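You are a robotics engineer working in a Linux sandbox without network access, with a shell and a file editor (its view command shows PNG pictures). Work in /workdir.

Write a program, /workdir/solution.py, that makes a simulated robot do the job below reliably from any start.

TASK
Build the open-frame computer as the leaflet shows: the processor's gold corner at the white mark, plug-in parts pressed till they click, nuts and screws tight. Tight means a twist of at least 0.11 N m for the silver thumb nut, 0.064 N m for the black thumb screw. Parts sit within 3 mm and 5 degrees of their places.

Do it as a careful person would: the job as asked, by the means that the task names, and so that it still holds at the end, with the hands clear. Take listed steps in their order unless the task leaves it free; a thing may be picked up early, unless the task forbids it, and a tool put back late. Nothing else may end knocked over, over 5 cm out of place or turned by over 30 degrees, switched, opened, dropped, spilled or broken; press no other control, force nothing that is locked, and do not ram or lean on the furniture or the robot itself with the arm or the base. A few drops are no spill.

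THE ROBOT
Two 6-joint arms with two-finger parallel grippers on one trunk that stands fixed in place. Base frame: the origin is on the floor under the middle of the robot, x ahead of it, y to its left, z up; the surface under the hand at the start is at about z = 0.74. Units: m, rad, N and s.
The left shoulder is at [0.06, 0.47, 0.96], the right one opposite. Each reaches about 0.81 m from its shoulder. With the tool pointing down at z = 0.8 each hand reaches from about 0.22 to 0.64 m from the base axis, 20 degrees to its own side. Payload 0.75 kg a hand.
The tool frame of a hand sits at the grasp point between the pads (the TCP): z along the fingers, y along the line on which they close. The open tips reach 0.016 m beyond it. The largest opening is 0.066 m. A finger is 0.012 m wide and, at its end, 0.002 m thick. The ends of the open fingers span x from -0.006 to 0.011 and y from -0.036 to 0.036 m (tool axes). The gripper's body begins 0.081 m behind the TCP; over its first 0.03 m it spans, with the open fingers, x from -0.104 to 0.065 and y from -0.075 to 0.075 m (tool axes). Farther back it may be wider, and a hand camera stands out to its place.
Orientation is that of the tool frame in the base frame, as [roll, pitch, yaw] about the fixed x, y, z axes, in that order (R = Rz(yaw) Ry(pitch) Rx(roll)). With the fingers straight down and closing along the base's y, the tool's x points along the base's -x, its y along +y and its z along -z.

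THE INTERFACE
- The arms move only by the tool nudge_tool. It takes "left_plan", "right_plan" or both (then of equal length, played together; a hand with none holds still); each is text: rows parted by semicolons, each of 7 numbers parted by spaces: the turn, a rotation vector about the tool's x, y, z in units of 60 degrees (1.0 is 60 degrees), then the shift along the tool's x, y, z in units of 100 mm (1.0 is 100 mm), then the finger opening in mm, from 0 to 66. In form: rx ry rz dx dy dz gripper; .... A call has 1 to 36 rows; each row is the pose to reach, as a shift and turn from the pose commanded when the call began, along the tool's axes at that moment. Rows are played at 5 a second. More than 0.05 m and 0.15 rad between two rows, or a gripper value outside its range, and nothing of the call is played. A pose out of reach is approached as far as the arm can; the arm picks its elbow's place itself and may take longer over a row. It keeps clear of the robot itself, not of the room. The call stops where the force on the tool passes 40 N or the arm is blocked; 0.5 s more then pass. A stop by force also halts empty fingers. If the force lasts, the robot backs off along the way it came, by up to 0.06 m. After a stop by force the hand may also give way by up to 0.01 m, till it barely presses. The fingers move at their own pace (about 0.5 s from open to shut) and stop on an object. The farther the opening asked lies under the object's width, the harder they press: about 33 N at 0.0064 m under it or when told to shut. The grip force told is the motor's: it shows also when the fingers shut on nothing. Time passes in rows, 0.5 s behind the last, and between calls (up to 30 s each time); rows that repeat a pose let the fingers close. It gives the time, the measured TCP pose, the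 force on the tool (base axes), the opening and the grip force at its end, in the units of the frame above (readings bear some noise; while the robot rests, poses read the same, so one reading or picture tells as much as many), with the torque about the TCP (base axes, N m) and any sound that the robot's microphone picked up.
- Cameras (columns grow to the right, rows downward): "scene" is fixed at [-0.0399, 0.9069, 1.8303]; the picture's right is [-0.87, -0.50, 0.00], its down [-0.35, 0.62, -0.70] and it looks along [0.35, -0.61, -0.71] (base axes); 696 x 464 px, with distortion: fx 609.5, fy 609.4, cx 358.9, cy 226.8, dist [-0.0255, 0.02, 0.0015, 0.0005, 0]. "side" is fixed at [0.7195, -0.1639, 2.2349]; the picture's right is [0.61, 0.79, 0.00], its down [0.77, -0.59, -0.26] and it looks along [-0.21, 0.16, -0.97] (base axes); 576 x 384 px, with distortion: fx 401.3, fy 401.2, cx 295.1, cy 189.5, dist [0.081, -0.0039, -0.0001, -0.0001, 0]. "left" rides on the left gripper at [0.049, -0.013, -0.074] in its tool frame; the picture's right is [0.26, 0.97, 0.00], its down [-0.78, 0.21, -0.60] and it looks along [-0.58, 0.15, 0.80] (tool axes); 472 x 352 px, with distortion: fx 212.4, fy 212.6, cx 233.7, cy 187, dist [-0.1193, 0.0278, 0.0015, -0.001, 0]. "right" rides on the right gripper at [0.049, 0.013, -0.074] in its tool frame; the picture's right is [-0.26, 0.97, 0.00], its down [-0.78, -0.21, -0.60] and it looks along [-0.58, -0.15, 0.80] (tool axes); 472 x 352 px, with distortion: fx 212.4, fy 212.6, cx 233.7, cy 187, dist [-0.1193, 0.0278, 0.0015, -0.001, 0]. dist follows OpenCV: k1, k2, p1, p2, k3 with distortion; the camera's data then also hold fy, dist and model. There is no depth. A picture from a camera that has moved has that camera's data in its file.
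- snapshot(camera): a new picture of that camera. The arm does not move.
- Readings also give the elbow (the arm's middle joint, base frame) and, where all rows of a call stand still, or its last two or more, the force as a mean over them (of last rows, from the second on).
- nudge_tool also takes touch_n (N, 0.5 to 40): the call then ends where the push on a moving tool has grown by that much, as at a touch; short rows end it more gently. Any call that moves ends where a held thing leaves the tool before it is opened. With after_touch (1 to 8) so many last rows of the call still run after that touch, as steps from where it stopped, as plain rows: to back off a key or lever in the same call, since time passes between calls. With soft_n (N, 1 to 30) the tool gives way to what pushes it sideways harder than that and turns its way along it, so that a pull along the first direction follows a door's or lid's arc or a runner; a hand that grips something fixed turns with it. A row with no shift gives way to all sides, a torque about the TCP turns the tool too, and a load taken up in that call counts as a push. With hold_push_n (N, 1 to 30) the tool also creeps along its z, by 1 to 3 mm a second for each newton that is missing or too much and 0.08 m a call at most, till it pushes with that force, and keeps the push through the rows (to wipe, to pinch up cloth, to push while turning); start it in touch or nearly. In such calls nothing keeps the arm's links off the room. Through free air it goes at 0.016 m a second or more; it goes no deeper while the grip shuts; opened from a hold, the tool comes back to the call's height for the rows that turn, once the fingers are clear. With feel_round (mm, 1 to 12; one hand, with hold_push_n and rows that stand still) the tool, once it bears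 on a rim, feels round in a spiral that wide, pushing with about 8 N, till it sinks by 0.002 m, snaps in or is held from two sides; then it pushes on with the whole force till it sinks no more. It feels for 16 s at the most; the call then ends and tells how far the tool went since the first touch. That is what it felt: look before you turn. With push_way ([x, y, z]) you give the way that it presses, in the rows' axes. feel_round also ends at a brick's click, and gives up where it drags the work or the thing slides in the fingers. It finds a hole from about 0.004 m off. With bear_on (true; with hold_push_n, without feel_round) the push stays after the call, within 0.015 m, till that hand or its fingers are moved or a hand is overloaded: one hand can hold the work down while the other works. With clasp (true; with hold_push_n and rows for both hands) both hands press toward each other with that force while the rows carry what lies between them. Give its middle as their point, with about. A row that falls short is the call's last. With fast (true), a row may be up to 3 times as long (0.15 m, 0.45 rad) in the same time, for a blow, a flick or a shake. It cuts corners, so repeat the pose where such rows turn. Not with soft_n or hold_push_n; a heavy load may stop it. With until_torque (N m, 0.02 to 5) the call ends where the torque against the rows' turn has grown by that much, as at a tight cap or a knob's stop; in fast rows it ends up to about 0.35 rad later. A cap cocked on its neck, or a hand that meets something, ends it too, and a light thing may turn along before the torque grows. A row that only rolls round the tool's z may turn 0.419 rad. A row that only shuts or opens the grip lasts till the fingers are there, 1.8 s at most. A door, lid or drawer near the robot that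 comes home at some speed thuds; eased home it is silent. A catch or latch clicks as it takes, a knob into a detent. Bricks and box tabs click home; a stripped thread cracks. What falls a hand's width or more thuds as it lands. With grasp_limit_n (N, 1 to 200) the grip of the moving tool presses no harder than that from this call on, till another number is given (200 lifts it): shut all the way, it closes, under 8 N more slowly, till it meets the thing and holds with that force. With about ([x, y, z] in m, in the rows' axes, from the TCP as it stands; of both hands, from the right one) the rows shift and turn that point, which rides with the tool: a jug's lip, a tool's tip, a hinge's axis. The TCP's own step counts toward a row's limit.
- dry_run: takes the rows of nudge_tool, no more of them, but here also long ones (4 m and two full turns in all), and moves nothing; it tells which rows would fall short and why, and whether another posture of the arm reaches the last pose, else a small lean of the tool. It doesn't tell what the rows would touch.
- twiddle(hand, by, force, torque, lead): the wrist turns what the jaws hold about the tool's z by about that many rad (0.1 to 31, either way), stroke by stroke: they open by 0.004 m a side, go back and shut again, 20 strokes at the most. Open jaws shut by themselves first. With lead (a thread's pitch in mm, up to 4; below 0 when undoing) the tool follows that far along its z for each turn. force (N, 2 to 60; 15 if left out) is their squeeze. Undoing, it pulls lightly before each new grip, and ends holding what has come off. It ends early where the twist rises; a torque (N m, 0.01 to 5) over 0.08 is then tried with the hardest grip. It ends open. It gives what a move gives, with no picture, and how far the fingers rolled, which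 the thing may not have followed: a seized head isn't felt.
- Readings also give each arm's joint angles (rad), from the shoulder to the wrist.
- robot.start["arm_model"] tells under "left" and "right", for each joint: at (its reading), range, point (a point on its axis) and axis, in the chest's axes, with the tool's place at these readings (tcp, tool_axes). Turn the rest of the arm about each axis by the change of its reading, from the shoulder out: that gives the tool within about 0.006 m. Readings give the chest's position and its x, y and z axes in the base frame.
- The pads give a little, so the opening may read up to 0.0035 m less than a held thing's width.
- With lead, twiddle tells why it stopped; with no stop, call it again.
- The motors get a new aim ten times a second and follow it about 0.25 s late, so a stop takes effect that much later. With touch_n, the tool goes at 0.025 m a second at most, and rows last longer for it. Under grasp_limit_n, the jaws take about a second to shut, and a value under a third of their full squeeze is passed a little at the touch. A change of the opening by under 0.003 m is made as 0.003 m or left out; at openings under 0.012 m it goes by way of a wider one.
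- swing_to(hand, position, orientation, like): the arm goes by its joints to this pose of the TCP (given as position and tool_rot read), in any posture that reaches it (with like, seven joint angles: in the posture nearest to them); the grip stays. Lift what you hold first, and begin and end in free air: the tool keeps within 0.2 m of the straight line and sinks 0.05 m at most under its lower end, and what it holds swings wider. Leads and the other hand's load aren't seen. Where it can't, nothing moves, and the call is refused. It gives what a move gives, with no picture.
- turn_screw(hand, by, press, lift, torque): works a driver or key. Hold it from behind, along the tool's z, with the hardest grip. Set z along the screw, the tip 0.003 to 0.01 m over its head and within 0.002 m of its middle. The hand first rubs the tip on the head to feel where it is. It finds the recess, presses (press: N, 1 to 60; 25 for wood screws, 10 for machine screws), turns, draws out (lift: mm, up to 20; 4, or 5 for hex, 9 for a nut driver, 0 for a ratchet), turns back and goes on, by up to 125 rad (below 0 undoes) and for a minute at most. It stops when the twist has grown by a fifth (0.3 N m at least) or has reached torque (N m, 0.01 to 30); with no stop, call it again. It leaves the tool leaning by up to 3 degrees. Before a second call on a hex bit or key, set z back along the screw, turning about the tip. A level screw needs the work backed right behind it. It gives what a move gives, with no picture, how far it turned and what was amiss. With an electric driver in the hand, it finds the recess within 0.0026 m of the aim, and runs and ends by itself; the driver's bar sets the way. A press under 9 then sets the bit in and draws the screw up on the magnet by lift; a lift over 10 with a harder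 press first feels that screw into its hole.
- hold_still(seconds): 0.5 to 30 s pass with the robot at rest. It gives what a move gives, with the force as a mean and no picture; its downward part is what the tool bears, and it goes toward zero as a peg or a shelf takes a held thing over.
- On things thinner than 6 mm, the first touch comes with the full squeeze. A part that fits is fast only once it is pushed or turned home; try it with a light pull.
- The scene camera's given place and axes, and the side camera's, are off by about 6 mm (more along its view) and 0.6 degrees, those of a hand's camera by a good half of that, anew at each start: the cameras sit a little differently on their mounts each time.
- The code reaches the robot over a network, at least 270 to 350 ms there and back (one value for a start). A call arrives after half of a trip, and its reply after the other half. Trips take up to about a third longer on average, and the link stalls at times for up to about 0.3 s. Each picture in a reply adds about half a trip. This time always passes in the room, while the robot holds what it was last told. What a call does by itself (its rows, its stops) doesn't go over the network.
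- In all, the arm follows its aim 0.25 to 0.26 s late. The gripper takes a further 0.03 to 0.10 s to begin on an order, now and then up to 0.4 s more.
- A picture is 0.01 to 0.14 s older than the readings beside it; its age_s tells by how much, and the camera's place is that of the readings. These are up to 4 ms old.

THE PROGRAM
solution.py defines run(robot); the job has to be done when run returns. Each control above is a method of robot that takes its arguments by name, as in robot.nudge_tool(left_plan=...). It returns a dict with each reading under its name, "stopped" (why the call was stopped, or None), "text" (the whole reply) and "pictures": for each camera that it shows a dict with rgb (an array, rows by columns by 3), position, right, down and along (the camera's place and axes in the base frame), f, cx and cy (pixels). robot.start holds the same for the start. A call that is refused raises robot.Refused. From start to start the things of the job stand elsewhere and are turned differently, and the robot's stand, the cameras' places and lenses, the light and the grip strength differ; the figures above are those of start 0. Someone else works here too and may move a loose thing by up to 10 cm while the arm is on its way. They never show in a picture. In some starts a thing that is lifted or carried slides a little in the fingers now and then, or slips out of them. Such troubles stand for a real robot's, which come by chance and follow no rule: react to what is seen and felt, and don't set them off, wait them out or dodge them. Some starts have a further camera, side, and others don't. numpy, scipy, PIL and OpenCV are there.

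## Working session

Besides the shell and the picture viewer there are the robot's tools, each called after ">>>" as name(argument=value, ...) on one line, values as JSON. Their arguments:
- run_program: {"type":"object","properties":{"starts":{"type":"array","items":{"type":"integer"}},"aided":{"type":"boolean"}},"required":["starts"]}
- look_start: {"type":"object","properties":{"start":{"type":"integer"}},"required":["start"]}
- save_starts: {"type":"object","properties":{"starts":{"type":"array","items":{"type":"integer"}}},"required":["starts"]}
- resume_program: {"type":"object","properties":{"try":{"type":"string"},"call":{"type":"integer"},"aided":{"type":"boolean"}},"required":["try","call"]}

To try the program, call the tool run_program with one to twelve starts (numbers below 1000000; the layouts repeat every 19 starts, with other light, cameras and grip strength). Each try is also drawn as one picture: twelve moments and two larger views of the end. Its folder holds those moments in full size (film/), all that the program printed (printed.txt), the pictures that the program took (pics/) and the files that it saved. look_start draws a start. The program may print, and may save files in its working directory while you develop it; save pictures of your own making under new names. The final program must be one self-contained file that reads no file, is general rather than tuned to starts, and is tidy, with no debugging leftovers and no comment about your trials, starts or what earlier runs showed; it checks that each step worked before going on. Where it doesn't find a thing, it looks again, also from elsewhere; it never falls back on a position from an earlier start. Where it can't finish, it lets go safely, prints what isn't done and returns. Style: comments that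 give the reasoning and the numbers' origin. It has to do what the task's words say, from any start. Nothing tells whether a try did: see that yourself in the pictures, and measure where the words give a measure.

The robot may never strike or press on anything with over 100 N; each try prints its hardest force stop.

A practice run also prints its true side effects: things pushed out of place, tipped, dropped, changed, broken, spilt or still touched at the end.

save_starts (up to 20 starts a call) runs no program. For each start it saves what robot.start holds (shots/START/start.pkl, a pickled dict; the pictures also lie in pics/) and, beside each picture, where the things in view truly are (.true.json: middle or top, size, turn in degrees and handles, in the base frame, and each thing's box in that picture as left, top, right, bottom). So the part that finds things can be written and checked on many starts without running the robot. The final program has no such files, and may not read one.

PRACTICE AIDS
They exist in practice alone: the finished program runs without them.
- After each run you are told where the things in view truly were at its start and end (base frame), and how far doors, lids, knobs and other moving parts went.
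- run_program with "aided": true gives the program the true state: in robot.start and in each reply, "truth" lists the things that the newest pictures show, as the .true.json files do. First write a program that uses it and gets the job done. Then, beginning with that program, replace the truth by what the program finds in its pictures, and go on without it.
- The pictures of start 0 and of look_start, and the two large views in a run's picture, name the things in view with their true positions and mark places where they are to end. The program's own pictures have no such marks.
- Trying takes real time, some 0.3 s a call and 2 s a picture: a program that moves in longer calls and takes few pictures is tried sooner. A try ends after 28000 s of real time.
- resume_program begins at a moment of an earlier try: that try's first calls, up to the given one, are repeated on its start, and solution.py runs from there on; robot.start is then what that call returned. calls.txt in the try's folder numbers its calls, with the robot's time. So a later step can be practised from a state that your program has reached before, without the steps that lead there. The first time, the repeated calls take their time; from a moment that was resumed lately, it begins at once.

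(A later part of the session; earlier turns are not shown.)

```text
truly, at the start (base frame, m): processor middle [0.297, 0.375, 0.756], turned -90.0 degrees; red socket frame middle [0.362, -0.255, 0.757], turned -90.0 degrees; cooler fan middle [0.6, 0.421, 0.786], turned 121.0 degrees; silver thumb nut middle [0.309, -0.215, 0.753], turned -172.0 degrees; silver thumb nut middle [0.25, -0.281, 0.749], turned -86.0 degrees; gold heat shield middle [0.357, 0.375, 0.752], turned -90.0 degrees; memory module middle [0.362, 0.28, 0.765], turned -90.0 degrees; memory module middle [0.362, 0.232, 0.765], turned -90.0 degrees; tower cooler middle [0.512, 0.37, 0.807], turned -90.0 degrees; sound card middle [0.439, -0.328, 0.8], turned -90.0 degrees; graphics card middle [0.517, -0.299, 0.8], turned -90.0 degrees; black thumb screw middle [0.297, -0.33, 0.759], turned -90.0 degrees; black thumb screw middle [0.27, -0.363, 0.753], turned 65.0 degrees; purple system disk middle [0.512, 0.245, 0.796], turned -90.0 degrees; open computer frame middle [0.407, 0.01, 0.801], turned -90.0 degrees; memory holder middle [0.412, 0.32, 0.754], turned -90.0 degrees
truly, at the end (base frame, m): processor middle [0.354, -0.012, 0.763], turned -90.0 degrees; red socket frame middle [0.354, -0.012, 0.767], turned -90.0 degrees; cooler fan middle [0.319, -0.011, 0.844], turned -89.0 degrees; silver thumb nut middle [0.354, -0.055, 0.777], turned -97.0 degrees; silver thumb nut middle [0.354, 0.033, 0.78], turned 137.0 degrees; gold heat shield middle [0.407, -0.011, 0.768], turned 90.0 degrees; memory module middle [0.359, 0.081, 0.779], turned 90.0 degrees; memory module middle [0.359, 0.106, 0.78], turned -90.0 degrees; tower cooler middle [0.339, -0.012, 0.827], turned -90.0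 degrees; sound card middle [0.515, -0.069, 0.812], turned -90.0 degrees; graphics card middle [0.46, -0.041, 0.812], turned -90.0 degrees; black thumb screw middle [0.45, -0.204, 0.757], turned -123.0 degrees; black thumb screw middle [0.515, -0.128, 0.868], turned -94.0 degrees; purple system disk middle [0.469, 0.155, 0.8], turned -90.0 degrees; card holder middle [0.416, -0.295, 0.761], turned -91.0 degrees; memory holder middle [0.412, 0.321, 0.754], turned -90.0 degrees
nut 1: something is in the way of the hand; trying again
nut 2: something is in the way of the hand; trying again
nut 2: something is in the way of the hand; trying again
nut 2: stopped in row 5 (right hand): the force on the tool passed its limit at 40 N (the readings are from after the stop); the commanded pose is now the measured one; trying again
sound card: the sound card is not where it was; trying again
graphics card: the graphics card is not where it was; trying again
screw 1: the screw does not sit in its place; trying again
screw 1: no way to take the screw to its place; trying again
screw 1: no way to take the screw to its place; trying again
screw 1: no way to take the screw to its place; trying again
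screw 1: no way to take the screw to its place; trying again
screw 1: no way to take the screw to its place; trying again
failed: ['nut 2', 'screw 1']

start 145: the program ran to its end; ended at 2573 s after 1009 calls; force stops 0; side effects: none; picture: runs/028_start145/film.png
truly, at the start (base frame, m): processor middle [0.29, 0.376, 0.756], turned -87.0 degrees; red socket frame middle [0.362, -0.255, 0.757], turned -90.0 degrees; cooler fan middle [0.415, 0.376, 0.792], turned -87.0 degrees; silver thumb nut middle [0.304, -0.227, 0.753], turned -179.0 degrees; silver thumb nut middle [0.274, -0.273, 0.753], turned 25.0 degrees; gold heat shield middle [0.35, 0.378, 0.752], turned -87.0 degrees; memory module middle [0.36, 0.284, 0.765], turned -87.0 degrees; memory module middle [0.362, 0.236, 0.765], turned -87.0 degrees; tower cooler middle [0.579, 0.386, 0.78], turned -156.0 degrees; sound card middle [0.439, -0.328, 0.8], turned -90.0 degrees; graphics card middle [0.56, -0.239, 0.786], turned 27.0 degrees; black thumb screw middle [0.297, -0.33, 0.759], turned -90.0 degrees; black thumb screw middle [0.271, -0.359, 0.753], turned 60.0 degrees; purple system disk middle [0.511, 0.256, 0.796], turned -87.0 degrees; open computer frame middle [0.407, 0.01, 0.801], turned -90.0 degrees; card holder middle [0.412, -0.3, 0.761], turned -90.0 degrees
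truly, at the end (base frame, m): processor middle [0.354, -0.012, 0.763], turned -90.0 degrees; red socket frame middle [0.354, -0.013, 0.767], turned -90.0 degrees; cooler fan middle [0.415, 0.376, 0.792], turned -87.0 degrees; silver thumb nut middle [0.354, -0.056, 0.777], turned 104.0 degrees; silver thumb nut middle [0.354, 0.032, 0.777], turned 132.0 degrees; gold heat shield middle [0.462, 0.494, 0.751], turned -174.0 degrees; memory module middle [0.359, 0.08, 0.779], turned 90.0 degrees; memory module middle [0.359, 0.107, 0.779], turned 90.0 degrees; tower cooler middle [0.652, 0.551, 0.793], turned 155.0 degrees; sound card middle [0.515, -0.07, 0.812], turned -90.0 degrees; graphics card middle [0.291, -0.488, 0.836], turned -24.0 degrees; black thumb screw middle [0.297, -0.332, 0.759], turned -89.0 degrees; black thumb screw middle [0.27, -0.365, 0.753], turned -118.0 degrees; purple system disk middle [0.511, 0.256, 0.796], turned -87.0 degrees; memory holder middle [0.408, 0.326, 0.754], turned -87.0 degrees; card holder middle [0.412, -0.301, 0.761], turned -89.0 degrees
nut 2: something is in the way of the hand; trying again
nut 2: something is in the way of the hand; trying again
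nut 2: something is in the way of the hand; trying again
nut 2: something is in the way of the hand; trying again
heat shield: something is in the way of the hand; trying again
heat shield: something is in the way of the hand; trying again
heat shield: something is in the way of the hand; trying again
heat shield: something is in the way of the hand; trying again
heat shield: something is in the way of the hand; trying again
heat shield: something is in the way of the hand; trying again
heat shield: something is in the way of the hand; trying again
cooler: something is in the way of the hand; trying again
cooler: something is in the way of the hand; trying again
cooler: something is in the way of the hand; trying again
cooler: something is in the way of the hand; trying again
sound card: something is in the way of the hand; trying again
sound card: something is in the way of the hand; trying again
sound card: something is in the way of the hand; trying again
sound card: something is in the way of the hand; trying again
graphics card: something is in the way of the hand; trying again
graphics card: something is in the way of the hand; trying again
graphics card: something is in the way of the hand; trying again
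graphics card: something is in the way of the hand; trying again
graphics card: something is in the way of the hand; trying again
graphics card: something is in the way of the hand; trying again
graphics card: something is in the way of the hand; trying again
failed: ['heat shield', 'cooler', 'graphics card']

start 146: the program ran to its end; ended at 2271 s after 921 calls; force stops 1, the hardest at 50 N; side effects: rig screw0 on the floor; picture: runs/028_start146/film.png
truly, at the start (base frame, m): processor middle [0.285, 0.389, 0.756], turned -87.0 degrees; red socket frame middle [0.362, -0.255, 0.757], turned -90.0 degrees; cooler fan middle [0.41, 0.391, 0.792], turned -87.0 degrees; silver thumb nut middle [0.292, -0.215, 0.753], turned -90.0 degrees; silver thumb nut middle [0.247, -0.255, 0.747], turned -137.0 degrees; gold heat shield middle [0.345, 0.392, 0.752], turned -87.0 degrees; memory module middle [0.355, 0.297, 0.765], turned -87.0 degrees; memory module middle [0.358, 0.249, 0.765], turned -87.0 degrees; tower cooler middle [0.593, 0.4, 0.776], turned 88.0 degrees; sound card middle [0.439, -0.328, 0.8], turned -90.0 degrees; graphics card middle [0.591, -0.262, 0.762], turned 87.0 degrees; black thumb screw middle [0.263, -0.304, 0.753], turned 63.0 degrees; black thumb screw middle [0.345, -0.397, 0.753], turned 46.0 degrees; purple system disk middle [0.507, 0.271, 0.796], turned -87.0 degrees; open computer frame middle [0.407, 0.01, 0.801], turned -90.0 degrees; card holder middle [0.412, -0.3, 0.761], turned -90.0 degrees
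truly, at the end (base frame, m): processor middle [0.355, -0.012, 0.763], turned -90.0 degrees; red socket frame middle [0.355, -0.012, 0.767], turned -90.0 degrees; cooler fan middle [0.32, -0.012, 0.844], turned -90.0 degrees; silver thumb nut middle [0.355, -0.056, 0.777], turned -68.0 degrees; silver thumb nut middle [0.453, -0.537, 0.749], turned -108.0 degrees; gold heat shield middle [0.408, -0.012, 0.768], turned -90.0 degrees; memory module middle [0.36, 0.08, 0.78], turned -90.0 degrees; memory module middle [0.36, 0.106, 0.78], turned -90.0 degrees; tower cooler middle [0.34, -0.012, 0.827], turned -89.0 degrees; sound card middle [0.516, -0.07, 0.812], turned -90.0 degrees; graphics card middle [0.629, -0.335, 0.758], turned 107.0 degrees; black thumb screw middle [-0.252, -0.662, 0.007], turned 25.0 degrees; black thumb screw middle [0.279, -0.673, 0.747], turned -94.0 degrees; purple system disk middle [0.506, 0.271, 0.796], turned -87.0 degrees; card holder middle [0.417, -0.406, 0.761], turned -87.0 degrees; memory holder middle [0.402, 0.341, 0.754], turned -87.0 degrees
nut 2: something is in the way of the hand; trying again
nut 2: something is in the way of the hand; trying again
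nut 2: something is in the way of the hand; trying again
nut 2: something is in the way of the hand; trying again
nut 2: something is in the way of the hand; trying again
nut 2: something is in the way of the hand; trying again
nut 2: something is in the way of the hand; trying again
sound card: something is in the way of the hand; trying again
graphics card: stopped in row 10 (right hand): the held thing left the tool; the commanded pose is now the measured one; trying again
graphics card: no way to take the graphics card to its place; trying again
graphics card: no way to take the graphics card to its place; trying again
graphics card: no way to take the graphics card to its place; trying again
graphics card: no way to take the graphics card to its place; trying again
graphics card: no way to take the graphics card to its place; trying again
graphics card: no way to take the graphics card to its place; trying again
screw 1: something is in the way of the hand; trying again
screw 1: something is in the way of the hand; trying again
screw 1: something is in the way of the hand; trying again
screw 1: the fingers do not hold the part; trying again
failed: ['nut 2', 'graphics card', 'screw 1']

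start 150: the program ran to its end; ended at 1959 s after 741 calls; force stops 2, the hardest at 61 N; side effects: none; picture: runs/028_start150/film.png
truly, at the start (base frame, m): processor middle [0.248, 0.428, 0.756], turned -83.0 degrees; red socket frame middle [0.312, -0.205, 0.757], turned -90.0 degrees; cooler fan middle [0.373, 0.438, 0.792], turned -83.0 degrees; silver thumb nut middle [0.259, -0.199, 0.753], turned 156.0 degrees; silver thumb nut middle [0.204, -0.239, 0.748], turned 55.0 degrees; gold heat shield middle [0.308, 0.435, 0.752], turned -83.0 degrees; memory module middle [0.324, 0.341, 0.765], turned -83.0 degrees; memory module middle [0.33, 0.294, 0.765], turned -83.0 degrees; tower cooler middle [0.532, 0.429, 0.781], turned -111.0 degrees; sound card middle [0.389, -0.278, 0.8], turned -90.0 degrees; graphics card middle [0.468, -0.249, 0.8], turned -90.0 degrees; black thumb screw middle [0.227, -0.295, 0.753], turned 30.0 degrees; black thumb screw middle [0.232, -0.36, 0.753], turned -132.0 degrees; purple system disk middle [0.478, 0.325, 0.796], turned -83.0 degrees; open computer frame middle [0.357, 0.06, 0.801], turned -90.0 degrees; card holder middle [0.362, -0.25, 0.761], turned -90.0 degrees
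truly, at the end (base frame, m): processor middle [0.305, 0.037, 0.763], turned -90.0 degrees; red socket frame middle [0.305, 0.037, 0.767], turned -89.0 degrees; cooler fan middle [0.373, 0.438, 0.792], turned -83.0 degrees; silver thumb nut middle [0.305, -0.007, 0.777], turned 25.0 degrees; silver thumb nut middle [0.203, -0.239, 0.748], turned 55.0 degrees; gold heat shield middle [0.319, 0.437, 0.755], turned -82.0 degrees; memory module middle [0.31, 0.128, 0.78], turned -90.0 degrees; memory module middle [0.31, 0.155, 0.779], turned 90.0 degrees; tower cooler middle [0.555, 0.552, 0.793], turned 126.0 degrees; sound card middle [0.389, -0.278, 0.8], turned -90.0 degrees; graphics card middle [0.468, -0.249, 0.8], turned -90.0 degrees; black thumb screw middle [0.227, -0.295, 0.753], turned 30.0 degrees; black thumb screw middle [0.232, -0.36, 0.753], turned -132.0 degrees; purple system disk middle [0.479, 0.322, 0.796], turned -83.0 degrees; memory holder middle [0.369, 0.388, 0.754], turned -83.0 degrees; blue jack plug middle [0.467, -0.523, 0.747], turned 94.0 degrees
nut 2: the nut was not found; trying again
heat shield: stopped in row 16 (left hand): the force on the tool passed its limit at 61 N (the readings are from after the stop); the commanded pose is now the measured one; trying again
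heat shield: stopped in row 5 (left hand): the held thing left the tool; the commanded pose is now the measured one; trying again
heat shield: no way to take the heat shield to its place; trying again
heat shield: no way to take the heat shield to its place; trying again
heat shield: no way to take the heat shield to its place; trying again
heat shield: no way to take the heat shield to its place; trying again
heat shield: no way to take the heat shield to its place; trying again
cooler: stopped in row 3 (left hand): the force on the tool passed its limit at 40 N (the readings are from after the stop); the commanded pose is now the measured one; trying again
failed: ['nut 2', 'heat shield', 'cooler']

start 151: the program ran to its end; ended at 2523 s after 974 calls; force stops 1, the hardest at 44 N; side effects: none; picture: runs/028_start151/film.png
truly, at the start (base frame, m): processor middle [0.247, 0.425, 0.756], turned -90.0 degrees; red socket frame middle [0.317, -0.204, 0.757], turned -91.0 degrees; cooler fan middle [0.372, 0.42, 0.792], turned -90.0 degrees; silver thumb nut middle [0.236, -0.12, 0.749], turned 3.0 degrees; silver thumb nut middle [0.239, -0.177, 0.753], turned 43.0 degrees; gold heat shield middle [0.307, 0.425, 0.752], turned -90.0 degrees; memory module middle [0.312, 0.33, 0.765], turned -90.0 degrees; memory module middle [0.312, 0.282, 0.765], turned -90.0 degrees; tower cooler middle [0.537, 0.453, 0.781], turned 0.0 degrees; sound card middle [0.393, -0.279, 0.8], turned -91.0 degrees; graphics card middle [0.472, -0.252, 0.8], turned -91.0 degrees; black thumb screw middle [0.221, -0.256, 0.753], turned -168.0 degrees; black thumb screw middle [0.221, -0.301, 0.753], turned -167.0 degrees; purple system disk middle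 [0.462, 0.295, 0.796], turned -90.0 degrees; open computer frame middle [0.357, 0.06, 0.801], turned -90.0 degrees; memory holder middle [0.362, 0.37, 0.754], turned -90.0 degrees
truly, at the end (base frame, m): processor middle [0.305, 0.038, 0.763], turned -90.0 degrees; red socket frame middle [0.305, 0.037, 0.767], turned 89.0 degrees; cooler fan middle [0.27, 0.037, 0.844], turned -90.0 degrees; silver thumb nut middle [0.357, -0.192, 0.753], turned -147.0 degrees; silver thumb nut middle [0.305, -0.006, 0.777], turned -76.0 degrees; gold heat shield middle [0.358, 0.038, 0.768], turned 90.0 degrees; memory module middle [0.31, 0.129, 0.779], turned -90.0 degrees; memory module middle [0.31, 0.156, 0.779], turned -90.0 degrees; tower cooler middle [0.29, 0.038, 0.827], turned -90.0 degrees; sound card middle [0.465, -0.021, 0.812], turned -90.0 degrees; graphics card middle [0.41, 0.008, 0.812], turned -90.0 degrees; black thumb screw middle [0.466, -0.08, 0.868], turned -110.0 degrees; black thumb screw middle [0.403, -0.079, 0.868], turned -92.0 degrees; purple system disk middle [0.42, 0.204, 0.8], turned -90.0 degrees; memory holder middle [0.361, 0.372, 0.754], turned -90.0 degrees; blue jack plug middle [0.467, -0.523, 0.747], turned 94.0 degrees
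nut 2: something is in the way of the hand; trying again
nut 2: something is in the way of the hand; trying again
nut 2: something is in the way of the hand; trying again
nut 2: something is in the way of the hand; trying again
nut 2: something is in the way of the hand; trying again
nut 2: something is in the way of the hand; trying again
nut 2: something is in the way of the hand; trying again
heat shield: stopped in row 18 (left hand): the force on the tool passed its limit at 44 N (the readings are from after the stop); the commanded pose is now the measured one; trying again
failed: ['nut 2']
```

```bash
cd /workdir; grep -h "blocked" runs/028_start*/log.txt | cut -c1-120 | awk '{print}' | head -150
```

```text
314 873 blocked [-1.9 3 -2.1] [-3.2 -2.5 11.9]
339 933 blocked [0.8 1.3 -16.3] [-0.1 -0.3 -1.3]
354 968 blocked [-1.1 -0.1 -18.4] [0.6 -0.5 -0.4]
369 1002 blocked [-1.5 -0.4 -18.3] [-2.7 4.9 -1]
382 1035 blocked [-0.8 -0.4 -19.6] [-5.1 6 0.7]
395 1067 blocked [-1.3 -1 -17] [-2.3 4.1 -0.4]
410 1102 blocked [-1.5 -0.3 -15.9] [0 1.4 0.3]
420 1125 blocked [-2.1 -1.6 -16] [2.1 0.2 -0.1]
430 1150 blocked [-1 0.3 17.1] [2.7 -1.8 -0.5]
442 1174 blocked [0.7 0.6 18.2] [-1.5 1.6 -0.4]
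468 1246 blocked [-1.6 2.1 18.1] [-0.7 -0.1 -1.8]
808 2075 blocked [-3.8 0.9 -15.4] [2.2 1.6 -3.8]
320 879 blocked [-1.1 2.3 -2.8] [-0.6 -0.4 9.2]
628 1644 blocked [-11.5 27.8 -12.4] [-5.5 -16.8 13.9]
691 1794 blocked [0.4 -1.1 14.3] [2 -0.1 -3.8]
828 2176 blocked [2.1 1.9 -14.2] [2.1 0.9 1.1]
499 1309 blocked [-1.7 0.3 -15.7] [4.9 2.8 0.3]
512 1338 blocked [1.7 -2.9 -15.8] [1.7 1.6 -0.2]
525 1367 blocked [0.4 -2.1 -14.8] [8.1 4.5 -0.3]
538 1396 blocked [-0.6 -1.1 -17.3] [-6.1 -4.5 0.6]
575 1477 blocked [-0 -7.2 -10.2] [-9.5 -2.1 17]
630 1600 blocked [-0.8 -0.1 -21.3] [0.4 0.8 -2.6]
643 1627 blocked [-0.5 -1.1 -21.4] [-4.3 -4.1 -2.7]
656 1654 blocked [0.7 -0.5 -21.5] [-10.8 -7.6 -2.8]
669 1682 blocked [0.3 -1.3 -22.3] [-6.6 -5.7 -4.4]
682 1709 blocked [-0.1 0.8 -21.1] [-1.8 -1.7 -1.9]
695 1737 blocked [0.8 -2.2 -22.3] [0.5 1.3 -1.6]
866 2211 blocked [-1.8 -0.7 -0.8] [-0.9 2.6 9.6]
887 2266 blocked [-1.9 -6.9 -4.6] [-2.7 5.8 15.9]
909 2333 blocked [-2.5 -6.6 -4.1] [1.8 7.7 10.7]
931 2396 blocked [-2.8 -6.7 -3.9] [-1.9 5 12.5]
960 2495 blocked [-2.6 -3.2 -4.8] [0.2 3.1 11.8]
980 2546 blocked [-3 -6.6 -4.6] [-2.7 3.8 16.6]
316 856 blocked [0.8 0.3 -14.1] [-1.6 1.8 -0.7]
329 889 blocked [0.3 0.3 -14.7] [3 -3 -0.6]
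478 1284 blocked [-0.1 -2.1 -13.9] [-10.5 1.7 -3.5]
492 1327 blocked [1.4 3.8 -14.9] [-1.3 0.3 -2.5]
854 2166 blocked [-0.5 1 -18.3] [-10.8 -10.3 -5.2]
867 2194 blocked [-0.2 0.1 -19] [-5.2 -5.4 -3.3]
880 2222 blocked [-1.2 -1.3 -17.6] [1.3 2 -3.1]
893 2250 blocked [-1.5 -0.9 -19.6] [5.1 5.5 -1.6]
1049 2693 blocked [3.3 3.1 -18] [-8 -7.2 -1.5]
1062 2721 blocked [2.2 1.9 -17.2] [3.6 4.4 1.1]
1075 2749 blocked [3.5 2.2 -17] [-4.7 -4 -0.7]
1088 2777 blocked [3.2 0.8 -18.7] [1.9 3 0.3]
1101 2805 blocked [3.2 2.3 -18.3] [0 1.3 -0.1]
1114 2832 blocked [3.6 2.8 -17] [-4.1 -4.4 -0.5]
1127 2860 blocked [4.3 1.9 -18.4] [-3.3 -3.6 0.1]
312 853 blocked [-2.9 2.5 -2.4] [0.1 -2.8 10.2]
337 912 blocked [-2.4 -0.2 -15.6] [-0.5 1.8 -1.1]
350 942 blocked [-2.9 0.3 -17.8] [-1.7 2.2 -0.2]
365 976 blocked [-2.6 1.3 -18.2] [3.1 -2.5 -0.1]
378 1009 blocked [-5.5 0.9 -20] [2.7 -3.2 0.5]
391 1038 blocked [-1.3 0.4 -16.8] [-1.2 2.6 -0.2]
404 1069 blocked [-0.6 0.1 -18.2] [-4 5.3 1.1]
415 1100 blocked [-2.5 -0.8 -17.6] [-15.5 9.1 1.7]
707 1797 blocked [-0.4 -2.9 -15.2] [3.5 3.7 0.5]
720 1823 blocked [0.2 -1.9 -15.9] [-1.6 -1 0.1]
733 1851 blocked [-2.2 -2.9 -16.4] [7.4 4.6 1.1]
746 1879 blocked [0.9 -2.3 -14.3] [-4.7 -3.1 -0.8]
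759 1906 blocked [-1.2 -3.2 -13.7] [4.1 4.4 -0.4]
772 1935 blocked [0.3 -1 -17] [-12.2 -9.6 -0.6]
881 2204 blocked [-0.9 -0.4 -16.5] [-3.3 -3.3 -3]
894 2232 blocked [-0.6 -0.6 -15.7] [-1.6 -1.1 -3.3]
907 2260 blocked [-0.4 1.2 -15.1] [-8.2 -8.1 -4.3]
920 2287 blocked [0 0.7 -15.1] [-10.8 -9.5 -4.1]
971 2440 blocked [-3.7 0 16.9] [0 -0.8 -0.1]
1121 2888 blocked [-4.1 0 -1.3] [8.9 -1.5 9.7]
773 2044 blocked [-0.5 -1.8 -3] [-6.6 1.6 15.2]
884 2366 blocked [3.4 3.9 -13.5] [-2.1 -0.9 1.1]
259 737 blocked [-0.1 -1.2 -15.5] [-0.6 -0.1 0.1]
272 766 blocked [-0.7 -0.3 -18.2] [-1.5 -3.9 1.6]
314 878 blocked [-0.8 -1.4 -19.2] [1.8 3.2 1]
327 907 blocked [-0.4 0.2 -18.5] [0.7 4.5 -1.5]
340 936 blocked [-0.7 0.3 -18.7] [0.5 0.2 0.9]
353 965 blocked [-1.1 2 -16.8] [-1.4 -6 2.3]
366 994 blocked [-1.2 -0.3 -19.8] [-1 -2.6 0.2]
165 428 blocked [-1.5 -1.1 -5.2] [-1.4 -0.7 13.1]
293 802 blocked [-6.9 -1.6 4.2] [-1.3 0 11.4]
313 862 blocked [-6.4 -2.3 0.3] [-2.7 -0.6 23.2]
236 647 blocked [-2.9 1 -14] [0.2 0.7 -0.6]
249 678 blocked [-1 -0.2 -15.7] [0.1 2.3 0.6]
262 709 blocked [-2.3 0.2 -13.9] [-0.3 -1 -1.1]
275 740 blocked [-2.8 -1.1 -14.6] [4.9 6.9 -0.6]
376 1032 blocked [4.5 2.8 -14] [1.4 -2.4 -0.5]
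391 1066 blocked [4.3 2 -15.2] [-1.9 1.6 0.6]
406 1101 blocked [4 2.2 -14.9] [-0.6 1 0]
421 1134 blocked [4.4 1.7 -14.3] [-1.3 2.7 -1]
436 1168 blocked [2.9 1.7 -14] [3.9 -4.4 -0.8]
451 1202 blocked [5.8 2.6 -14.4] [-3.2 2.7 -0.5]
466 1235 blocked [4.4 3.1 -14.8] [3.3 -4.9 -0.4]
691 1830 blocked [1.8 2.4 -16.9] [1.1 -1.4 -2.5]
704 1860 blocked [0.8 1.6 -13.9] [-0.4 0.3 -3.3]
717 1891 blocked [0.5 1.8 -17.1] [-1.6 0.4 -1]
730 1921 blocked [0.4 2.1 -16.2] [2.1 -2.3 -3.8]
783 2048 blocked [-0.7 -0.9 -16.3] [-4.9 -2 -1.3]
796 2078 blocked [0.4 -1 -15.2] [-6.5 -5 -0.6]
809 2107 blocked [0.4 -0.2 -15] [-9.3 -6 -0.4]
822 2137 blocked [-0.9 -0.4 -14.2] [-2.3 -2.5 -1.7]
905 2331 blocked [-3.7 0.7 -19.2] [4.3 3.5 -2.6]
918 2360 blocked [-1.6 1.9 -20.9] [-10.2 -9.3 -3.4]
931 2387 blocked [-1.6 1.1 -19] [-5.2 -3.7 -4.9]
944 2415 blocked [-1.8 2 -21.1] [-8.7 -7.5 -2.6]
957 2444 blocked [-0.7 0.5 -22.7] [-6.6 -4.6 -3.3]
970 2474 blocked [-2.3 1.3 -20.6] [-0.8 -0.4 -3.3]
983 2504 blocked [-0.6 -0.3 -21.1] [-3.6 -3.3 -2]
239 640 blocked [0.4 0 -15.5] [-1.4 -1.6 0.3]
252 668 blocked [0.4 0.5 -17.9] [0.5 0.3 0.2]
265 698 blocked [1.4 -0.4 -16.2] [-3.7 -4.8 -1.2]
278 728 blocked [2.4 0.6 -16.2] [-3.7 -6.8 -0.3]
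291 757 blocked [-0.5 0.1 -17.6] [-2 -1.1 1.1]
304 784 blocked [1.1 0.1 -18.1] [-2.5 -4.6 1.4]
317 812 blocked [0.8 1.4 -15.9] [-4.8 -9 0.3]
656 1616 blocked [-1.9 -0.4 -17.8] [2.9 1.5 1.4]
795 1922 blocked [-2.6 -2 -4.7] [-4.7 1.4 12.8]
826 2016 blocked [-7.4 2.8 -5.5] [4.7 -0.5 12.4]
855 2095 blocked [-0.6 -4.3 -4.6] [-9.1 1.8 10.6]
263 722 blocked [-1.1 1.9 -22.2] [0.3 0.7 0.9]
276 751 blocked [-1 2 -22.3] [1.4 1.4 -1.4]
289 781 blocked [0.3 1.6 -24] [-3.1 -4.1 1.1]
302 811 blocked [-0.2 0.5 -23.8] [-2.2 -2.9 1.6]
315 843 blocked [-1.1 0.5 -24.5] [0.6 0.5 -0.7]
328 873 blocked [-0.5 1.1 -20.3] [4.3 7.8 -1.9]
341 904 blocked [-0.1 0.6 -23.7] [-1.5 -2.7 0.7]
352 946 blocked [-1.9 3.3 -13.7] [-0.7 -3.4 0.7]
```

```bash
cd /workdir; cat src/f_arm.py; cat src/h_moves.py
```

```text
# ----------------------------------------------------------------------------------------------
# An arm: its kinematics, where its hand truly is, and how to make its soft joints go somewhere.
# ----------------------------------------------------------------------------------------------

class Trouble(Exception):
    """A step did not work."""


class Stopped(Trouble):
    """A move ended early."""


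class Link:
    """Passes calls on to the robot. It keeps track of the catches heard to take (1) or let go (-1), and of parts that slip out."""

    def __init__(self, robot):
        self.robot, self.start, self.catches, self.slips = robot, robot.start, [], 0

    def call(self, control, **arguments):
        try:
            reply = getattr(self.robot, control)(**arguments)
        except self.robot.Refused as refusal:
            raise Trouble(f'the robot refused a move: {refusal}') from refusal
        self.catches += [-1 if sound == 'pop' else 1 for sound in re.findall('snap|click|pop', str(reply.get('heard')))]
        self.slips += 'left the tool' in str(reply.get('stopped'))
        return reply

    def clicked(self, since):
        return self.catches[since:][-1:] == [1]


class Arm:
    # From robot.start['arm_model']: the upper arm is 0.3 m long with a 0.0595 m crank, the forearm
    # 0.3 m, and the TCP lies 0.2 m beyond the wrist. The joints are waist, shoulder, elbow, forearm
    # roll, wrist bend and wrist roll.
    UPPER, CRANK, FORE, HAND = np.hypot(0.0595, 0.3), np.arctan2(0.0595, 0.3), 0.3, 0.2
    OPEN = 66 * MM
    # Their ranges, less a margin; the elbow and the wrist are also kept from going straight.
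    LOW = np.array([-1.9, -1.7, 0.5, -2.95, 0.25, -2.95])
    HIGH = np.array([1.9, 1.15, 2.9, 2.95, 2.1, 2.95])
    # Measured on the joints (rad): how far each gives for 1 N m, and the half width of its friction.
    # The signs let the joints' shares of a wobble largely cancel at the hand.
    GIVE = np.array([9, 7, 9, 25, 22, 55]) * 1e-3
    FRICTION = np.array([8, 18, -18, -10, 10, -10]) * 1e-3
    # Fitted to the rest positions across the workspace: each joint's sag for the upper arm, forearm and hand.
    SAG = np.array([[0, 52, 0, 0, 0, 0], [0, 43, 37, 0, 0, 0], [0, 3, 4, 8.5, 6.7, 0]]) * 1e-3

    def __init__(self, link, side, belief):
        self.link, self.side, self.belief = link, side, belief
        self.sign = 1 if side == 'left' else -1
        self.shoulder = np.array([0.06, 0.47 * self.sign, 0.96])
        self.held, self.grasp, self.slips, self.reply = None, 0, 0, link.start
        self.q = self.ik(self.reading())
        self.width, self.opening = link.start[side + '_width'], self.OPEN
        # The readings are off mainly by a steady angle at each joint; the rest changes with the posture.
        self.offsets = belief.new(np.zeros(6), np.diag((np.array([1.2, 1.2, 1.2, 2.5, 1.8, 2.5]) * DEG) ** 2))
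        self.rest = belief.new(np.zeros(6), REST)
        self.mount = belief.new(inv(self.reading()) @ camera_pose(link.start['pictures'][side]), spread(3, 0.4))
        self.command, self.bias = self.fk(self.q - self.sag(self.q)), np.zeros(6)

    def links(self, q):
        """For joint angles: the turns of the waist, the forearm, the rolled forearm and the tool; the elbow, the wrist."""
        q = np.moveaxis(q, -1, 0)
        waist = spin(2, q[0])
        fore = waist @ spin(1, q[1] + q[2])
        rolled = fore @ spin(2, q[3])
        elbow = self.shoulder + (waist @ spin(1, q[1] + self.CRANK))[..., 2] * self.UPPER
        return waist, fore, rolled, rolled @ spin(1, q[4]) @ spin(2, q[5]), elbow, elbow + fore[..., 2] * self.FORE

    def fk(self, q):
        *_, tool, _, wrist = self.links(q)
        return pose(tool, wrist + tool[..., 2] * self.HAND)

    def ik(self, T):
        """The elbow-up posture; a pose out of reach gets a straight elbow, which is outside LOW."""
        w = T[..., :3, 3] - T[..., :3, 2] * self.HAND - self.shoulder
        bend = np.arccos(np.clip(((w ** 2).sum(-1) - self.UPPER ** 2 - self.FORE ** 2) / (2 * self.UPPER * self.FORE), -1, 1))
        heading = np.arctan2(w[..., 1], w[..., 0])
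        lean = (np.arctan2(np.hypot(w[..., 0], w[..., 1]), w[..., 2])
                - np.arctan2(self.FORE * np.sin(bend), self.UPPER + self.FORE * np.cos(bend)))
        M = (spin(2, heading) @ spin(1, lean + bend)).swapaxes(-1, -2) @ T[..., :3, :3]
        return np.stack([heading, lean - self.CRANK, bend + self.CRANK, np.arctan2(M[..., 1, 2], M[..., 0, 2]),
                         np.arccos(np.clip(M[..., 2, 2], -1, 1)), np.arctan2(M[..., 2, 1], -M[..., 2, 0])], -1)

    def jacobian(self, q):
        waist, fore, rolled, tool, elbow, wrist = self.links(q)
        axes = np.array([Z, waist[:, 1], waist[:, 1], fore[:, 2], rolled[:, 1], tool[:, 2]])
        levers = wrist + tool[:, 2] * self.HAND - [self.shoulder, self.shoulder, elbow, wrist, wrist, wrist]
        return np.vstack([np.cross(axes, levers).T, axes.T])

    def leeway(self, q):
        return np.minimum(q - self.LOW, self.HIGH - q).min(-1)

    def reading(self):
        return pose(Rotation.from_euler('xyz', self.reply[self.side + '_tool_rot']).as_matrix(),
                    self.reply[self.side + '_position'])

    def hand_at(self, q):
        """Where the hand truly is when the joints read q."""
        return changed(self.fk(q + self.offsets.value), self.rest.value)

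    def joints_for(self, hand):
        return self.ik(changed(hand, -self.rest.value)) - self.offsets.value

    @property
    def hand(self):
        return self.hand_at(self.q)

    @property
    def tip(self):
        return apply(self.hand, TIP)

    @property
    def force(self):
        return np.array(self.reply[self.side + '_contact_force'])

    def errors(self, q):
        """How the hand's true pose depends on the filter's errors."""
        return self.jacobian(q) @ self.offsets.J + self.rest.J

    def carried(self, estimate, q):
        """The same for something that rides with the hand."""
        R = self.hand_at(q)[:3, :3]
        return lever(R @ estimate.value[:3, 3]) @ self.errors(q) + both(R) @ estimate.J

    def take(self, reply):
        """Takes in new readings. The unsteady part of the error is a new one after some 0.15 m or 0.6 rad."""
        before, self.reply = self.fk(self.q), reply
        self.q, self.width = self.ik(self.reading()), reply[self.side + '_width']
        step = change(before, self.reading())
        kept = np.exp(-norm(step[:3]) / 0.15 - norm(step[3:]) / 0.6)
        self.belief.redefine(self.rest, self.rest.value * kept, self.rest.J * kept, REST * (1 - kept ** 2))
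        if self.held:
            self.belief.loosen(self.held.estimate, spread(0.5, 0.7) * (1 - kept))

    def sag(self, q):
        """How far the joints rest beyond their command, under the weight of the arm and of what it holds."""
        *_, tool, elbow, wrist = self.links(q)
        J = self.jacobian(q)
        moments = np.cross([elbow - self.shoulder, wrist - elbow, tool[:, 2]], -Z) @ J[3:]
        sag = (self.SAG * moments).sum(0)
        if self.held:
            weight = -Z * 9.81 * self.held.part.mass
            arm = tool @ apply(self.held.estimate.value, self.held.part.centre)
            sag += self.GIVE * (J.T @ np.r_[weight, np.cross(arm, weight)])
        return sag

    def wobbling(self, rows, size, fade=6):
        """The rows with a wobble that fades out after them. It shakes each joint to the middle of its friction."""
        sizes = np.r_[np.ones(len(rows)), 1 - np.arange(1, fade + 1) / fade] * size
        return [*rows, *[rows[-1]] * fade] + self.FRICTION * (sizes * (-1) ** np.arange(len(sizes)))[:, None]

    def resync(self, share=1.0):
        """After a wobble in free air the joints rest at their command plus the sag, which tells what the command is."""
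        self.command = changed(self.command, share * change(self.command, self.fk(self.q - self.sag(self.q))))

    def play(self, joints, opening=None, **options):
        """Sends commanded joint angles as rows, 36 to a call."""
        self.opening = self.opening if opening is None else opening
        poses = [self.command]
        for T in self.fk(np.array(joints)):
            back = change(T, poses[-1])
            count = 1 + int(max(norm(back[:3]) / 0.049, norm(back[3:]) / 0.148))  # the longest row allowed
            poses += list(changed(T, np.arange(count)[::-1, None] / count * back))
        poses = changed(np.array(poses[1:]), -self.bias)
        for first in range(0, len(poses), 36):
            steps = inv(changed(self.command, -self.bias)) @ poses[first:first + 36]
            self.send(turn_of(steps[:, :3, :3]), steps[:, :3, 3], **options)

    def roll(self, angle, opening, step=0.41, **options):
        """Brings the fingers to an opening, then turns the wrist alone, by up to step in a row."""
        self.opening = opening
        turns = np.linspace(0, angle, int(abs(angle) / step) + 2)[:, None] * Z
        self.send(turns, 0 * turns, **options)

    def send(self, turns, shifts, **options):
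        rows = np.c_[turns / (60 * DEG), shifts / 0.1, [round(self.opening / MM, 2)] * len(turns)]
        plan = '; '.join(' '.join(f'{number:.6f}' for number in row) for row in rows)
        self.take(self.link.call('nudge_tool', **{self.side + '_plan': plan}, **options))
        self.command = changed(changed(self.command, -self.bias) @ pose(turn(turns[-1]), shifts[-1]), self.bias)
        if self.reply['stopped']:
            # After a stop the rows count from the reading, but the motors go on aiming above it by the sag.
            self.command = self.fk(self.q - self.sag(self.q))
            self.bias = change(self.reading(), self.command)
            raise Stopped(self.reply['stopped'])
        if self.held and self.opening <= self.grasp and not self.holds():
            raise Trouble(f'the {self.held.kind} has slipped out')

    def holds(self):
        """Whether the fingers are still on what they took. For something as thin as a tab, the opening does not tell."""
        return self.width > self.grasp - 3.5 * MM if self.grasp > 4 * MM else self.slips == self.link.slips

    def hover(self):
        """Asks for just the pose that the arm is in, so that it pushes on nothing."""
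        self.play([self.q - self.sag(self.q)])


# ----------------------------------------------------------------------------------------------
# Moving about: what is free, a way there, and rows that the soft joints follow closely.
# ----------------------------------------------------------------------------------------------

LIMB = Shape(rod('hand', (0, 0), 38, (-30, 330), sides=8))


@functools.lru_cache(maxsize=8)
def hand_cloud(opening_mm):
    """Points on the hand, each with the room that it needs: the fingertips none, the far parts more."""
    finger = Shape(FINGER + PAD)
    tip, root = finger.cloud(2.2 * MM), finger.cloud(8 * MM)
    one = np.vstack([tip[tip[:, 2] > 0], root[root[:, 2] <= 0]]) + Y * opening_mm / 2 * MM
    points = np.vstack([one, one * [1, -1, 1], BODY.cloud(22 * MM)])
    return points, np.clip(-points[:, 2] * 0.06, 0, 8 * MM)


def effort(q):
    """A price for a posture: the arm is clumsy with a nearly straight elbow or wrist, and near its limits."""
    leeway = np.minimum(q - Arm.LOW, Arm.HIGH - q)
    return np.where(leeway.min(-1) > 0, np.exp(-np.maximum(leeway, 0) / 0.25) @ [1, 1, 1.5, 1, 1.5, 1], np.inf)


def travel(a, b):
    """About how many seconds lie between two postures."""
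    return (np.abs(b - a) * [2.2, 2, 1.6, 1.4, 1.4, 1.4]).max(-1)


class Mover(Bench):
    SAFE = 24 * MM  # the room kept on the way, where the ends allow it: a moving hand strays by a centimetre or more

    def __init__(self, robot):
        super().__init__(robot)
        self.floor = TABLE + 0.15  # nothing on the bench is taller; lowered once the bench has been seen

    def obstacles(self, arm, skip=(), other=True):
        found = [(STAND, np.eye(4))] + [(t.part.shape, t.T) for t in self.things.values() if t.found and t.arm is not arm and t not in skip]
        if other:
            other = self.other(arm)
            *_, elbow, wrist = other.links(other.q)
            found += [(BODY, other.hand), (fingers(round(other.width / MM)), other.hand),
                      *((LIMB, pose(aligning(Z, b - a), a)) for a, b in ((other.shoulder, elbow), (elbow, wrist)))]
        return found

    def room(self, points, needs, obstacles):
        """For each set of points: the least gap, less what each point needs, to the table and the obstacles."""
        flat = points.reshape(-1, 3).astype(np.float32)
        # There may be a wall beyond the ends of the stand.
        gap = np.minimum(np.minimum(flat[:, 2] - self.floor, 0.635 - np.abs(flat[:, 1])), Shape.REACH)
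        for shape, T in obstacles:
            corners = apply(T, shape.outline)
            low, high = corners.min(0) - Shape.REACH, corners.max(0) + Shape.REACH
            near = np.nonzero(flat[:, 2] < high[2])[0]
            near = near[((flat[near] > low) & (flat[near] < high)).all(1)]
            if len(near):
                gap[near] = np.minimum(gap[near], shape.gap(apply(inv(T), flat[near])))
        return (gap.reshape(points.shape[:-1]) - needs).min(-1)

    def hand_room(self, arm, q, opening, obstacles, load=None):
        """The same for the arm in each of these postures; load is more points that ride with the hand."""
        points, needs = hand_cloud(round(opening / MM))
        if load is not None:
            points, needs = np.vstack([points, load]), np.r_[needs, np.zeros(len(load))]
        points = apply(arm.hand_at(q), points)
        *_, elbow, wrist = arm.links(q)
        forearm = elbow[:, None] + np.linspace(0.3, 1, 8)[:, None] * (wrist - elbow)[:, None]
        # The hand must also miss its own upper arm.
        upper = (elbow - arm.shoulder)[:, None]
        offset = points[:, ::4] - arm.shoulder
        along = np.clip((offset * upper).sum(2, keepdims=True) / arm.UPPER ** 2, 0, 1)
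        return np.minimum.reduce([self.room(points, needs, obstacles), self.room(forearm, 0, obstacles) * 3 - 60 * MM,
                                  np.linalg.norm(offset - along * upper, axis=2).min(1) - 60 * MM])

    def path_room(self, arm, path):
        load = apply(arm.held.estimate.value, arm.held.part.cloud) if arm.held else None
        return self.hand_room(arm, path, arm.width, self.obstacles(arm), load)

    @staticmethod
    def through(postures, seconds=0.06):
        """Postures close together along straight lines in the joints."""
        return np.vstack([postures[:1]] + [np.linspace(a, b, int(travel(a, b) / seconds) + 2)[1:]
                                           for a, b in zip(postures, postures[1:])])

    def is_free(self, arm, postures, end_rooms, safe):
        for seconds in (0.35, 0.06):
            path = self.through(postures, seconds)
            gone = np.r_[0, np.cumsum(travel(path[:-1], path[1:]))]
            gained = np.maximum(np.array([gone, gone[-1] - gone]) - 0.25, 0) * 1.5 * safe
            wanted = np.minimum((end_rooms[:, None] + gained).min(0) - 2 * MM, safe)
            if (self.path_room(arm, path) < wanted).any():
                return False
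        return True

    def rising(self, arm, q):
        """Postures 2 cm apart that take the hand up: aslant where something is close, and inward as far as the reach calls for."""
        heights, T = np.arange(0, 0.21, 0.02)[:, None, None], arm.fk(q)
        inward = unit((arm.shoulder - T[:3, 3]) * [1, 1, 0]) * np.arange(0, 0.2, 0.005)[:, None]
        best = None
        for slant in (0 * X, *(rz(np.arange(0, 360, 45)) @ X / 2)):
            options = arm.ik(moved(T, Z * heights + slant * np.minimum(heights, 0.06) + inward))
            way = [q, *(np.clip(o[np.argmax(o[:, 2] > arm.LOW[2])], arm.LOW, arm.HIGH) for o in options[1:])]
            rooms = np.minimum(self.path_room(arm, self.through(way[:6], 0.08)[1:]), 12 * MM)
            if best is None or rooms.min() + rooms.mean() > best[0]:
                best = rooms.min() + rooms.mean(), way
            if (np.diff(rooms) > -0.5 * MM).all():
                break
        return best[1]

    def route(self, arm, goal):
        """Postures to pass on a free way to the goal: straight, else over the top, else by a random detour."""
        end_rooms = self.path_room(arm, np.array([arm.q, goal]))
        if self.is_free(arm, [arm.q, goal], end_rooms, self.SAFE):
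            return [arm.q, goal]
        ups, downs = self.rising(arm, arm.q), self.rising(arm, goal)
        ways = [ups[:a + 1] + downs[b::-1] for a, b in itertools.product((0, 2, 4, 6, 10), repeat=2)]
        ways.sort(key=lambda way: travel(np.array(way[:-1]), np.array(way[1:])).sum())
        for a, b in RANDOM.integers(11, size=(40, 2)):
            middle = (ups[a] + downs[b]) / 2 + RANDOM.normal(size=6) * [0.4, 0.3, 0.3, 0.5, 0.4, 0.5]
            ways.append([*ups[:a + 1], np.clip(middle, arm.LOW, arm.HIGH), *downs[b::-1]])
        for safe, way in itertools.product((self.SAFE, self.SAFE / 2, self.SAFE / 4, 0), ways):
            if self.is_free(arm, way, end_rooms, safe):
                return way
        raise Trouble('no free way for the arm')

    def follow(self, arm, path, speeds, opening=None, wobble=0):
        """Plays a fine path at these speeds (m a row). Each joint is led by its friction in the way that it goes."""
        poses = arm.fk(path)
        shift = np.linalg.norm(np.diff(poses[:, :3, 3], axis=0), axis=1)
        angle = np.linalg.norm(turn_of(poses[1:, :3, :3] @ poses[:-1, :3, :3].swapaxes(1, 2)), axis=1)
        time = np.maximum(np.maximum(shift / speeds, angle / np.minimum(0.11, speeds * 6)), travel(path[:-1], path[1:]) / 0.25)
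        time = np.r_[0, np.cumsum(time + 1e-6)]
        ticks = np.linspace(0, time[-1], int(time[-1]) + 2)
        rows = np.stack([np.interp(ticks, time, joint) for joint in path.T], 1)
        lead = np.tanh(np.diff(rows, axis=0) / 1.5e-3) * np.abs(arm.FRICTION) * 0.75
        rows = [q - arm.sag(q) for q in rows[1:]]
        if wobble:
            rows = arm.wobbling(rows, wobble)
        else:
            rows = [*(rows + lead), rows[-1] + lead[-1], rows[-1]]
        arm.play(rows, opening)

    def go(self, arm, goal, opening=None):
        """To a posture by a free way, slower where there is little room."""
        path = self.through(self.route(arm, goal))
        speeds = np.clip(self.path_room(arm, path)[1:] * 1.5, 10 * MM, 40 * MM)
        self.follow(arm, path, speeds, opening)

    def rise(self, arm):
        self.follow(arm, self.through(self.rising(arm, arm.q)[:3]), 10 * MM)

    def park(self, arm):
        """Folds an arm up over its own end of the bench."""
        goal = np.array([0.0, -0.55, 1.9, 0.0, 1.5, 0.0])
        if travel(arm.q, goal) > 0.1:
            self.go(arm, goal)

    def clear_for(self, arm, *places):
        """Takes the other arm away if it is near these places."""
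        other = self.other(arm)
        if not other.held and min(norm((other.hand[:3, 3] - place)[:2]) for place in places) < 0.33:
            self.park(other)

    def note(self, *words):
        pass

    def slide(self, arm, hand, speed=12 * MM, opening=None, wobble=0):
        """Takes the hand straight to a pose."""
        step = change(arm.hand, hand)
        shares = np.linspace(0, 1, 3 + int(norm(step[:3]) / (4 * MM) + norm(step[3:]) / 0.03))
        path = arm.joints_for(changed(arm.hand, shares[:, None] * step))
        if arm.leeway(path).min() < -0.15:
            raise Trouble('a straight move is out of reach')
        self.follow(arm, path, speed, opening, wobble)

    def viewpoint(self, arm, target, distance, elevations=(75, 60, 45), points=None, price=None, skip=None, avoid=()):
        """A posture that shows the target in the half of the picture that the fingers leave free."""
        azimuth, elevation, roll = (a.ravel() * DEG for a in np.meshgrid(np.arange(0, 360, 20), elevations, np.arange(0, 360, 20)))
        R = spin(2, azimuth) @ spin(1, np.pi / 2 + elevation) @ spin(2, roll)
        cameras = pose(R @ aligning([0, -0.25, 1], Z), target - R[..., 2] * distance)
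        q = arm.joints_for(cameras @ inv(arm.mount.value))
        cost = effort(q) + 0.3 * travel(arm.q, q) + 0.3 * (elevations[0] * DEG - elevation) + (price(cameras) if price else 0)
        obstacles, best = self.obstacles(arm, [skip]), None
        order = np.argsort(cost)[:np.isfinite(cost).sum()]
        for first in range(0, len(order), 30):
            batch = order[first:first + 30]
            for k in batch[self.hand_room(arm, q[batch], arm.OPEN, self.obstacles(arm) + list(avoid)) > 15 * MM]:
                hidden = 0 if points is None else self.hidden(cameras[k, :3, 3], points, obstacles)
                if best is None or cost[k] + 4 * hidden < best[0]:
                    best = cost[k] + 4 * hidden, q[k]
            if best and (best[0] < cost[batch[-1]] or first > 200):
                break
        if best is None:
            raise Trouble('no place to look from')
        return best[1]

    @staticmethod
    def hidden(eye, points, obstacles):
        """The share of the points that an eye cannot see."""
        covered = np.zeros(len(points), bool)
        for shape, T in obstacles:
            hit, depth, *_ = shape.cast(apply(inv(T), eye), (points - eye) @ T[:3, :3])
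            covered[hit[depth < 0.96]] = True
        return covered.mean()
```

```bash
cd /workdir; sed -n '/def settle/,/def push/p' dev/src_bak_023/j_hand.py; cut -c1-170 runs/028_start133/log.txt | awk '$1>=295 && $1<=400' | head -120
```

```text
    def settle(self, arm, wanted, things, sideways, upward, tries=5):
        """Brings the hand to the pose wanted(), which gets better known with each look at these things.

        Each wobble leaves the joints a little elsewhere, by some 0.5 mm sideways and 2 mm in height.
        """
        seen = None
        for attempt in range(tries):
            self.slide(arm, wanted(), 7 * MM, wobble=1.6)
            off = change(arm.hand, wanted())
            # After a wobble in free air the upward force reads under 5 N.
            if norm(off[:3]) > 14 * MM or arm.force[2] > 9:
                self.note('blocked', off[:3] / MM, arm.force)
                arm.hover()
                break
            arm.resync(0.8 / (attempt + 1))
            if seen is None or norm(arm.hand[:3, 3] - seen) > 4 * MM:
                view, seen = self.glance(arm, *things), arm.hand[:3, 3]
                self.note('fits', [(fit.quality, fit.weight) for fit in view.fits])
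            off = change(arm.hand, wanted())
            self.note('settle', off[:3] / MM, off[3:] / DEG)
            if max((norm(off[:2]) + 0.02 * norm(off[3:])) / sideways, abs(off[2]) / upward) < 1 + 0.15 * attempt:
                return
        if norm(off[:2]) > max(3 * MM, 2 * sideways) or abs(off[2]) > max(4 * MM, 2 * upward):
            raise Trouble('something is in the way of the hand')

    def push(self, arm, hand, forces, point, wobble=1.2):
295 834   * nudge_tool stopped in row 20 (left hand): the torque grew by the amount asked; the commanded pose is now the measured one stopped in row 20 (left hand): the t
295 834 rolled 3.46 16.2 33.4 [-0.16 -0.09 -0.16] [-0.7 0.9 0.1]
297 836 off [-0.3 -2.8 -0.2]
299 840   * nudge_tool stopped in row 5 (left hand): the torque grew by the amount asked; the commanded pose is now the measured one stopped in row 5 (left hand): the tor
299 840 rolled 0.0651 16.2 32.9 [0.1 -0.06 -0.07] [0.8 -0.5 0.4]
300 842 tight 16.2 [-0.11 -0.11 0.25]
304 847 MARK nut 2
304 847 TOOK nut 2 304 real 1.52e+03
304 847 STEP heat shield
304 847 LEG heat shield left 4.03 True [-0.023 0.506 -0.862] [0.01 -0.499 -0.866] [0.407 -0.01 0.762] [-0.003 -0.001 1] True
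306 858 confirm heat shield 0.381
308 861 fits [[0.4 294]]
308 861 settle [2.6 -1.1 11.9] [-0.841 -0.56 -0.26]
310 864 fits [[0.3 288.8]]
310 864 settle [1.5 -1.1 2.7] [-0.39 -0.499 -0.116]
312 868 fits [[0.3 229.8]]
312 868 settle [-1.5 4.1 -2.6] [0.205 0.701 0.089]
313 870 settle [-2.5 4.1 -1.9] [0.501 0.724 0.137]
314 873 blocked [-1.9 3 -2.1] [-3.2 -2.5 11.9]
315 874 TROUBLE heat shield something is in the way of the hand
323 889 again 0.51/2.78
323 889 LEG heat shield left 2.2 True [0.013 -0.399 -0.917] [0.008 -0.382 -0.924] [0.407 -0.01 0.762] [0.003 0.001 1] True
325 897 confirm heat shield 0.428
327 901 fits [[0.5 420.2]]
327 901 settle [3.7 -5.2 6.2] [-0.3 -1 -0.3]
329 904 fits [[0.4 374.9]]
329 904 settle [1.1 -0.8 1.4] [0.022 -0.231 0.056]
331 907 fits [[0.3 297]]
331 907 settle [-0.5 0.8 -1] [0.209 0.166 -0.067]
332 910 shut 21.1 22
334 912 lifted 21.1 [-1.4 -0.2 3.1 -0.8 3.5 -0.9]
338 928 looked [[0.4 118.4] [0.5 335.8]]
338 928 over [-0.5 -3.9 46.1] [3.1 -0.5 -0.8] [0.9 -2.1 -0.3] 21.1
339 933 blocked [0.8 1.3 -16.3] [-0.1 -0.3 -1.3]
340 934 TROUBLE heat shield something is in the way of the hand
346 943 swing 0.55@-0 0.53@-0 0.49@-14 0.49@-15 0.47@-15 0.42@-32
348 949 LEG heat shield left 0.619 True [0.023 -0.372 -0.928] [0.025 -0.389 -0.921] [0.407 -0.009 0.762] [0.003 0.001 1] True
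353 963 looked [[0.4 116] [0.5 315.3]]
353 963 over [-1.3 2.5 44.6] [0.169 -0.526 -0.119] [-1.7 2.3 -2.4] 21.1
354 968 blocked [-1.1 -0.1 -18.4] [0.6 -0.5 -0.4]
355 969 TROUBLE heat shield something is in the way of the hand
361 977 refit left tray 0.274 85.3 0.21 [-1.6 0 -0.4]
361 977 swing 0.55@-2 0.65@-3 0.48@-13 0.48@-14 0.48@-14 0.42@-32
363 984 LEG heat shield left 0.613 True [0.027 -0.386 -0.922] [0.02 -0.437 -0.899] [0.407 -0.008 0.762] [0.003 0.001 1] True
368 997 looked [[0.4 114] [0.4 312.1]]
368 997 over [-1.8 2.1 45] [-3.4 -0.3 -0.2] [-4.5 4.4 -1.4] 21.1
369 1002 blocked [-1.5 -0.4 -18.3] [-2.7 4.9 -1]
370 1003 TROUBLE heat shield something is in the way of the hand
374 1007 refit left tray 0.262 85.5 0.283 [-1.9 -0.3 -0.4]
374 1007 swing 0.63@-2 0.53@-4 0.48@-14 0.60@-15 0.60@-15 0.41@-32
376 1017 LEG heat shield left 0.594 True [0.011 -0.368 -0.93] [0.015 -0.41 -0.912] [0.406 -0.009 0.762] [0.003 0.001 1] True
381 1030 looked [[0.4 114.3] [0.5 302.9]]
381 1030 over [-1.8 0.6 47.1] [-2.1 -0.4 -0.2] [-5.5 6.8 -1.4] 21.1
382 1035 blocked [-0.8 -0.4 -19.6] [-5.1 6 0.7]
383 1036 TROUBLE heat shield something is in the way of the hand
387 1040 refit left tray 0.233 87.3 0.346 [-2.3 -0 -0.5]
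387 1040 swing 0.54@0 0.54@-1 0.53@-2 0.59@-15 0.42@-19 0.42@-20
389 1047 LEG heat shield left 0.694 True [0.006 -0.359 -0.933] [0.012 -0.604 -0.797] [0.407 -0.009 0.762] [0.003 0.001 1] True
394 1062 looked [[0.5 113.2] [0.4 310]]
394 1062 over [0.7 -0.5 49] [-14.6 0.1 -0.2] [-0.7 0.7 -2.3] 21.1
395 1067 blocked [-1.3 -1 -17] [-2.3 4.1 -0.4]
396 1068 TROUBLE heat shield something is in the way of the hand
```

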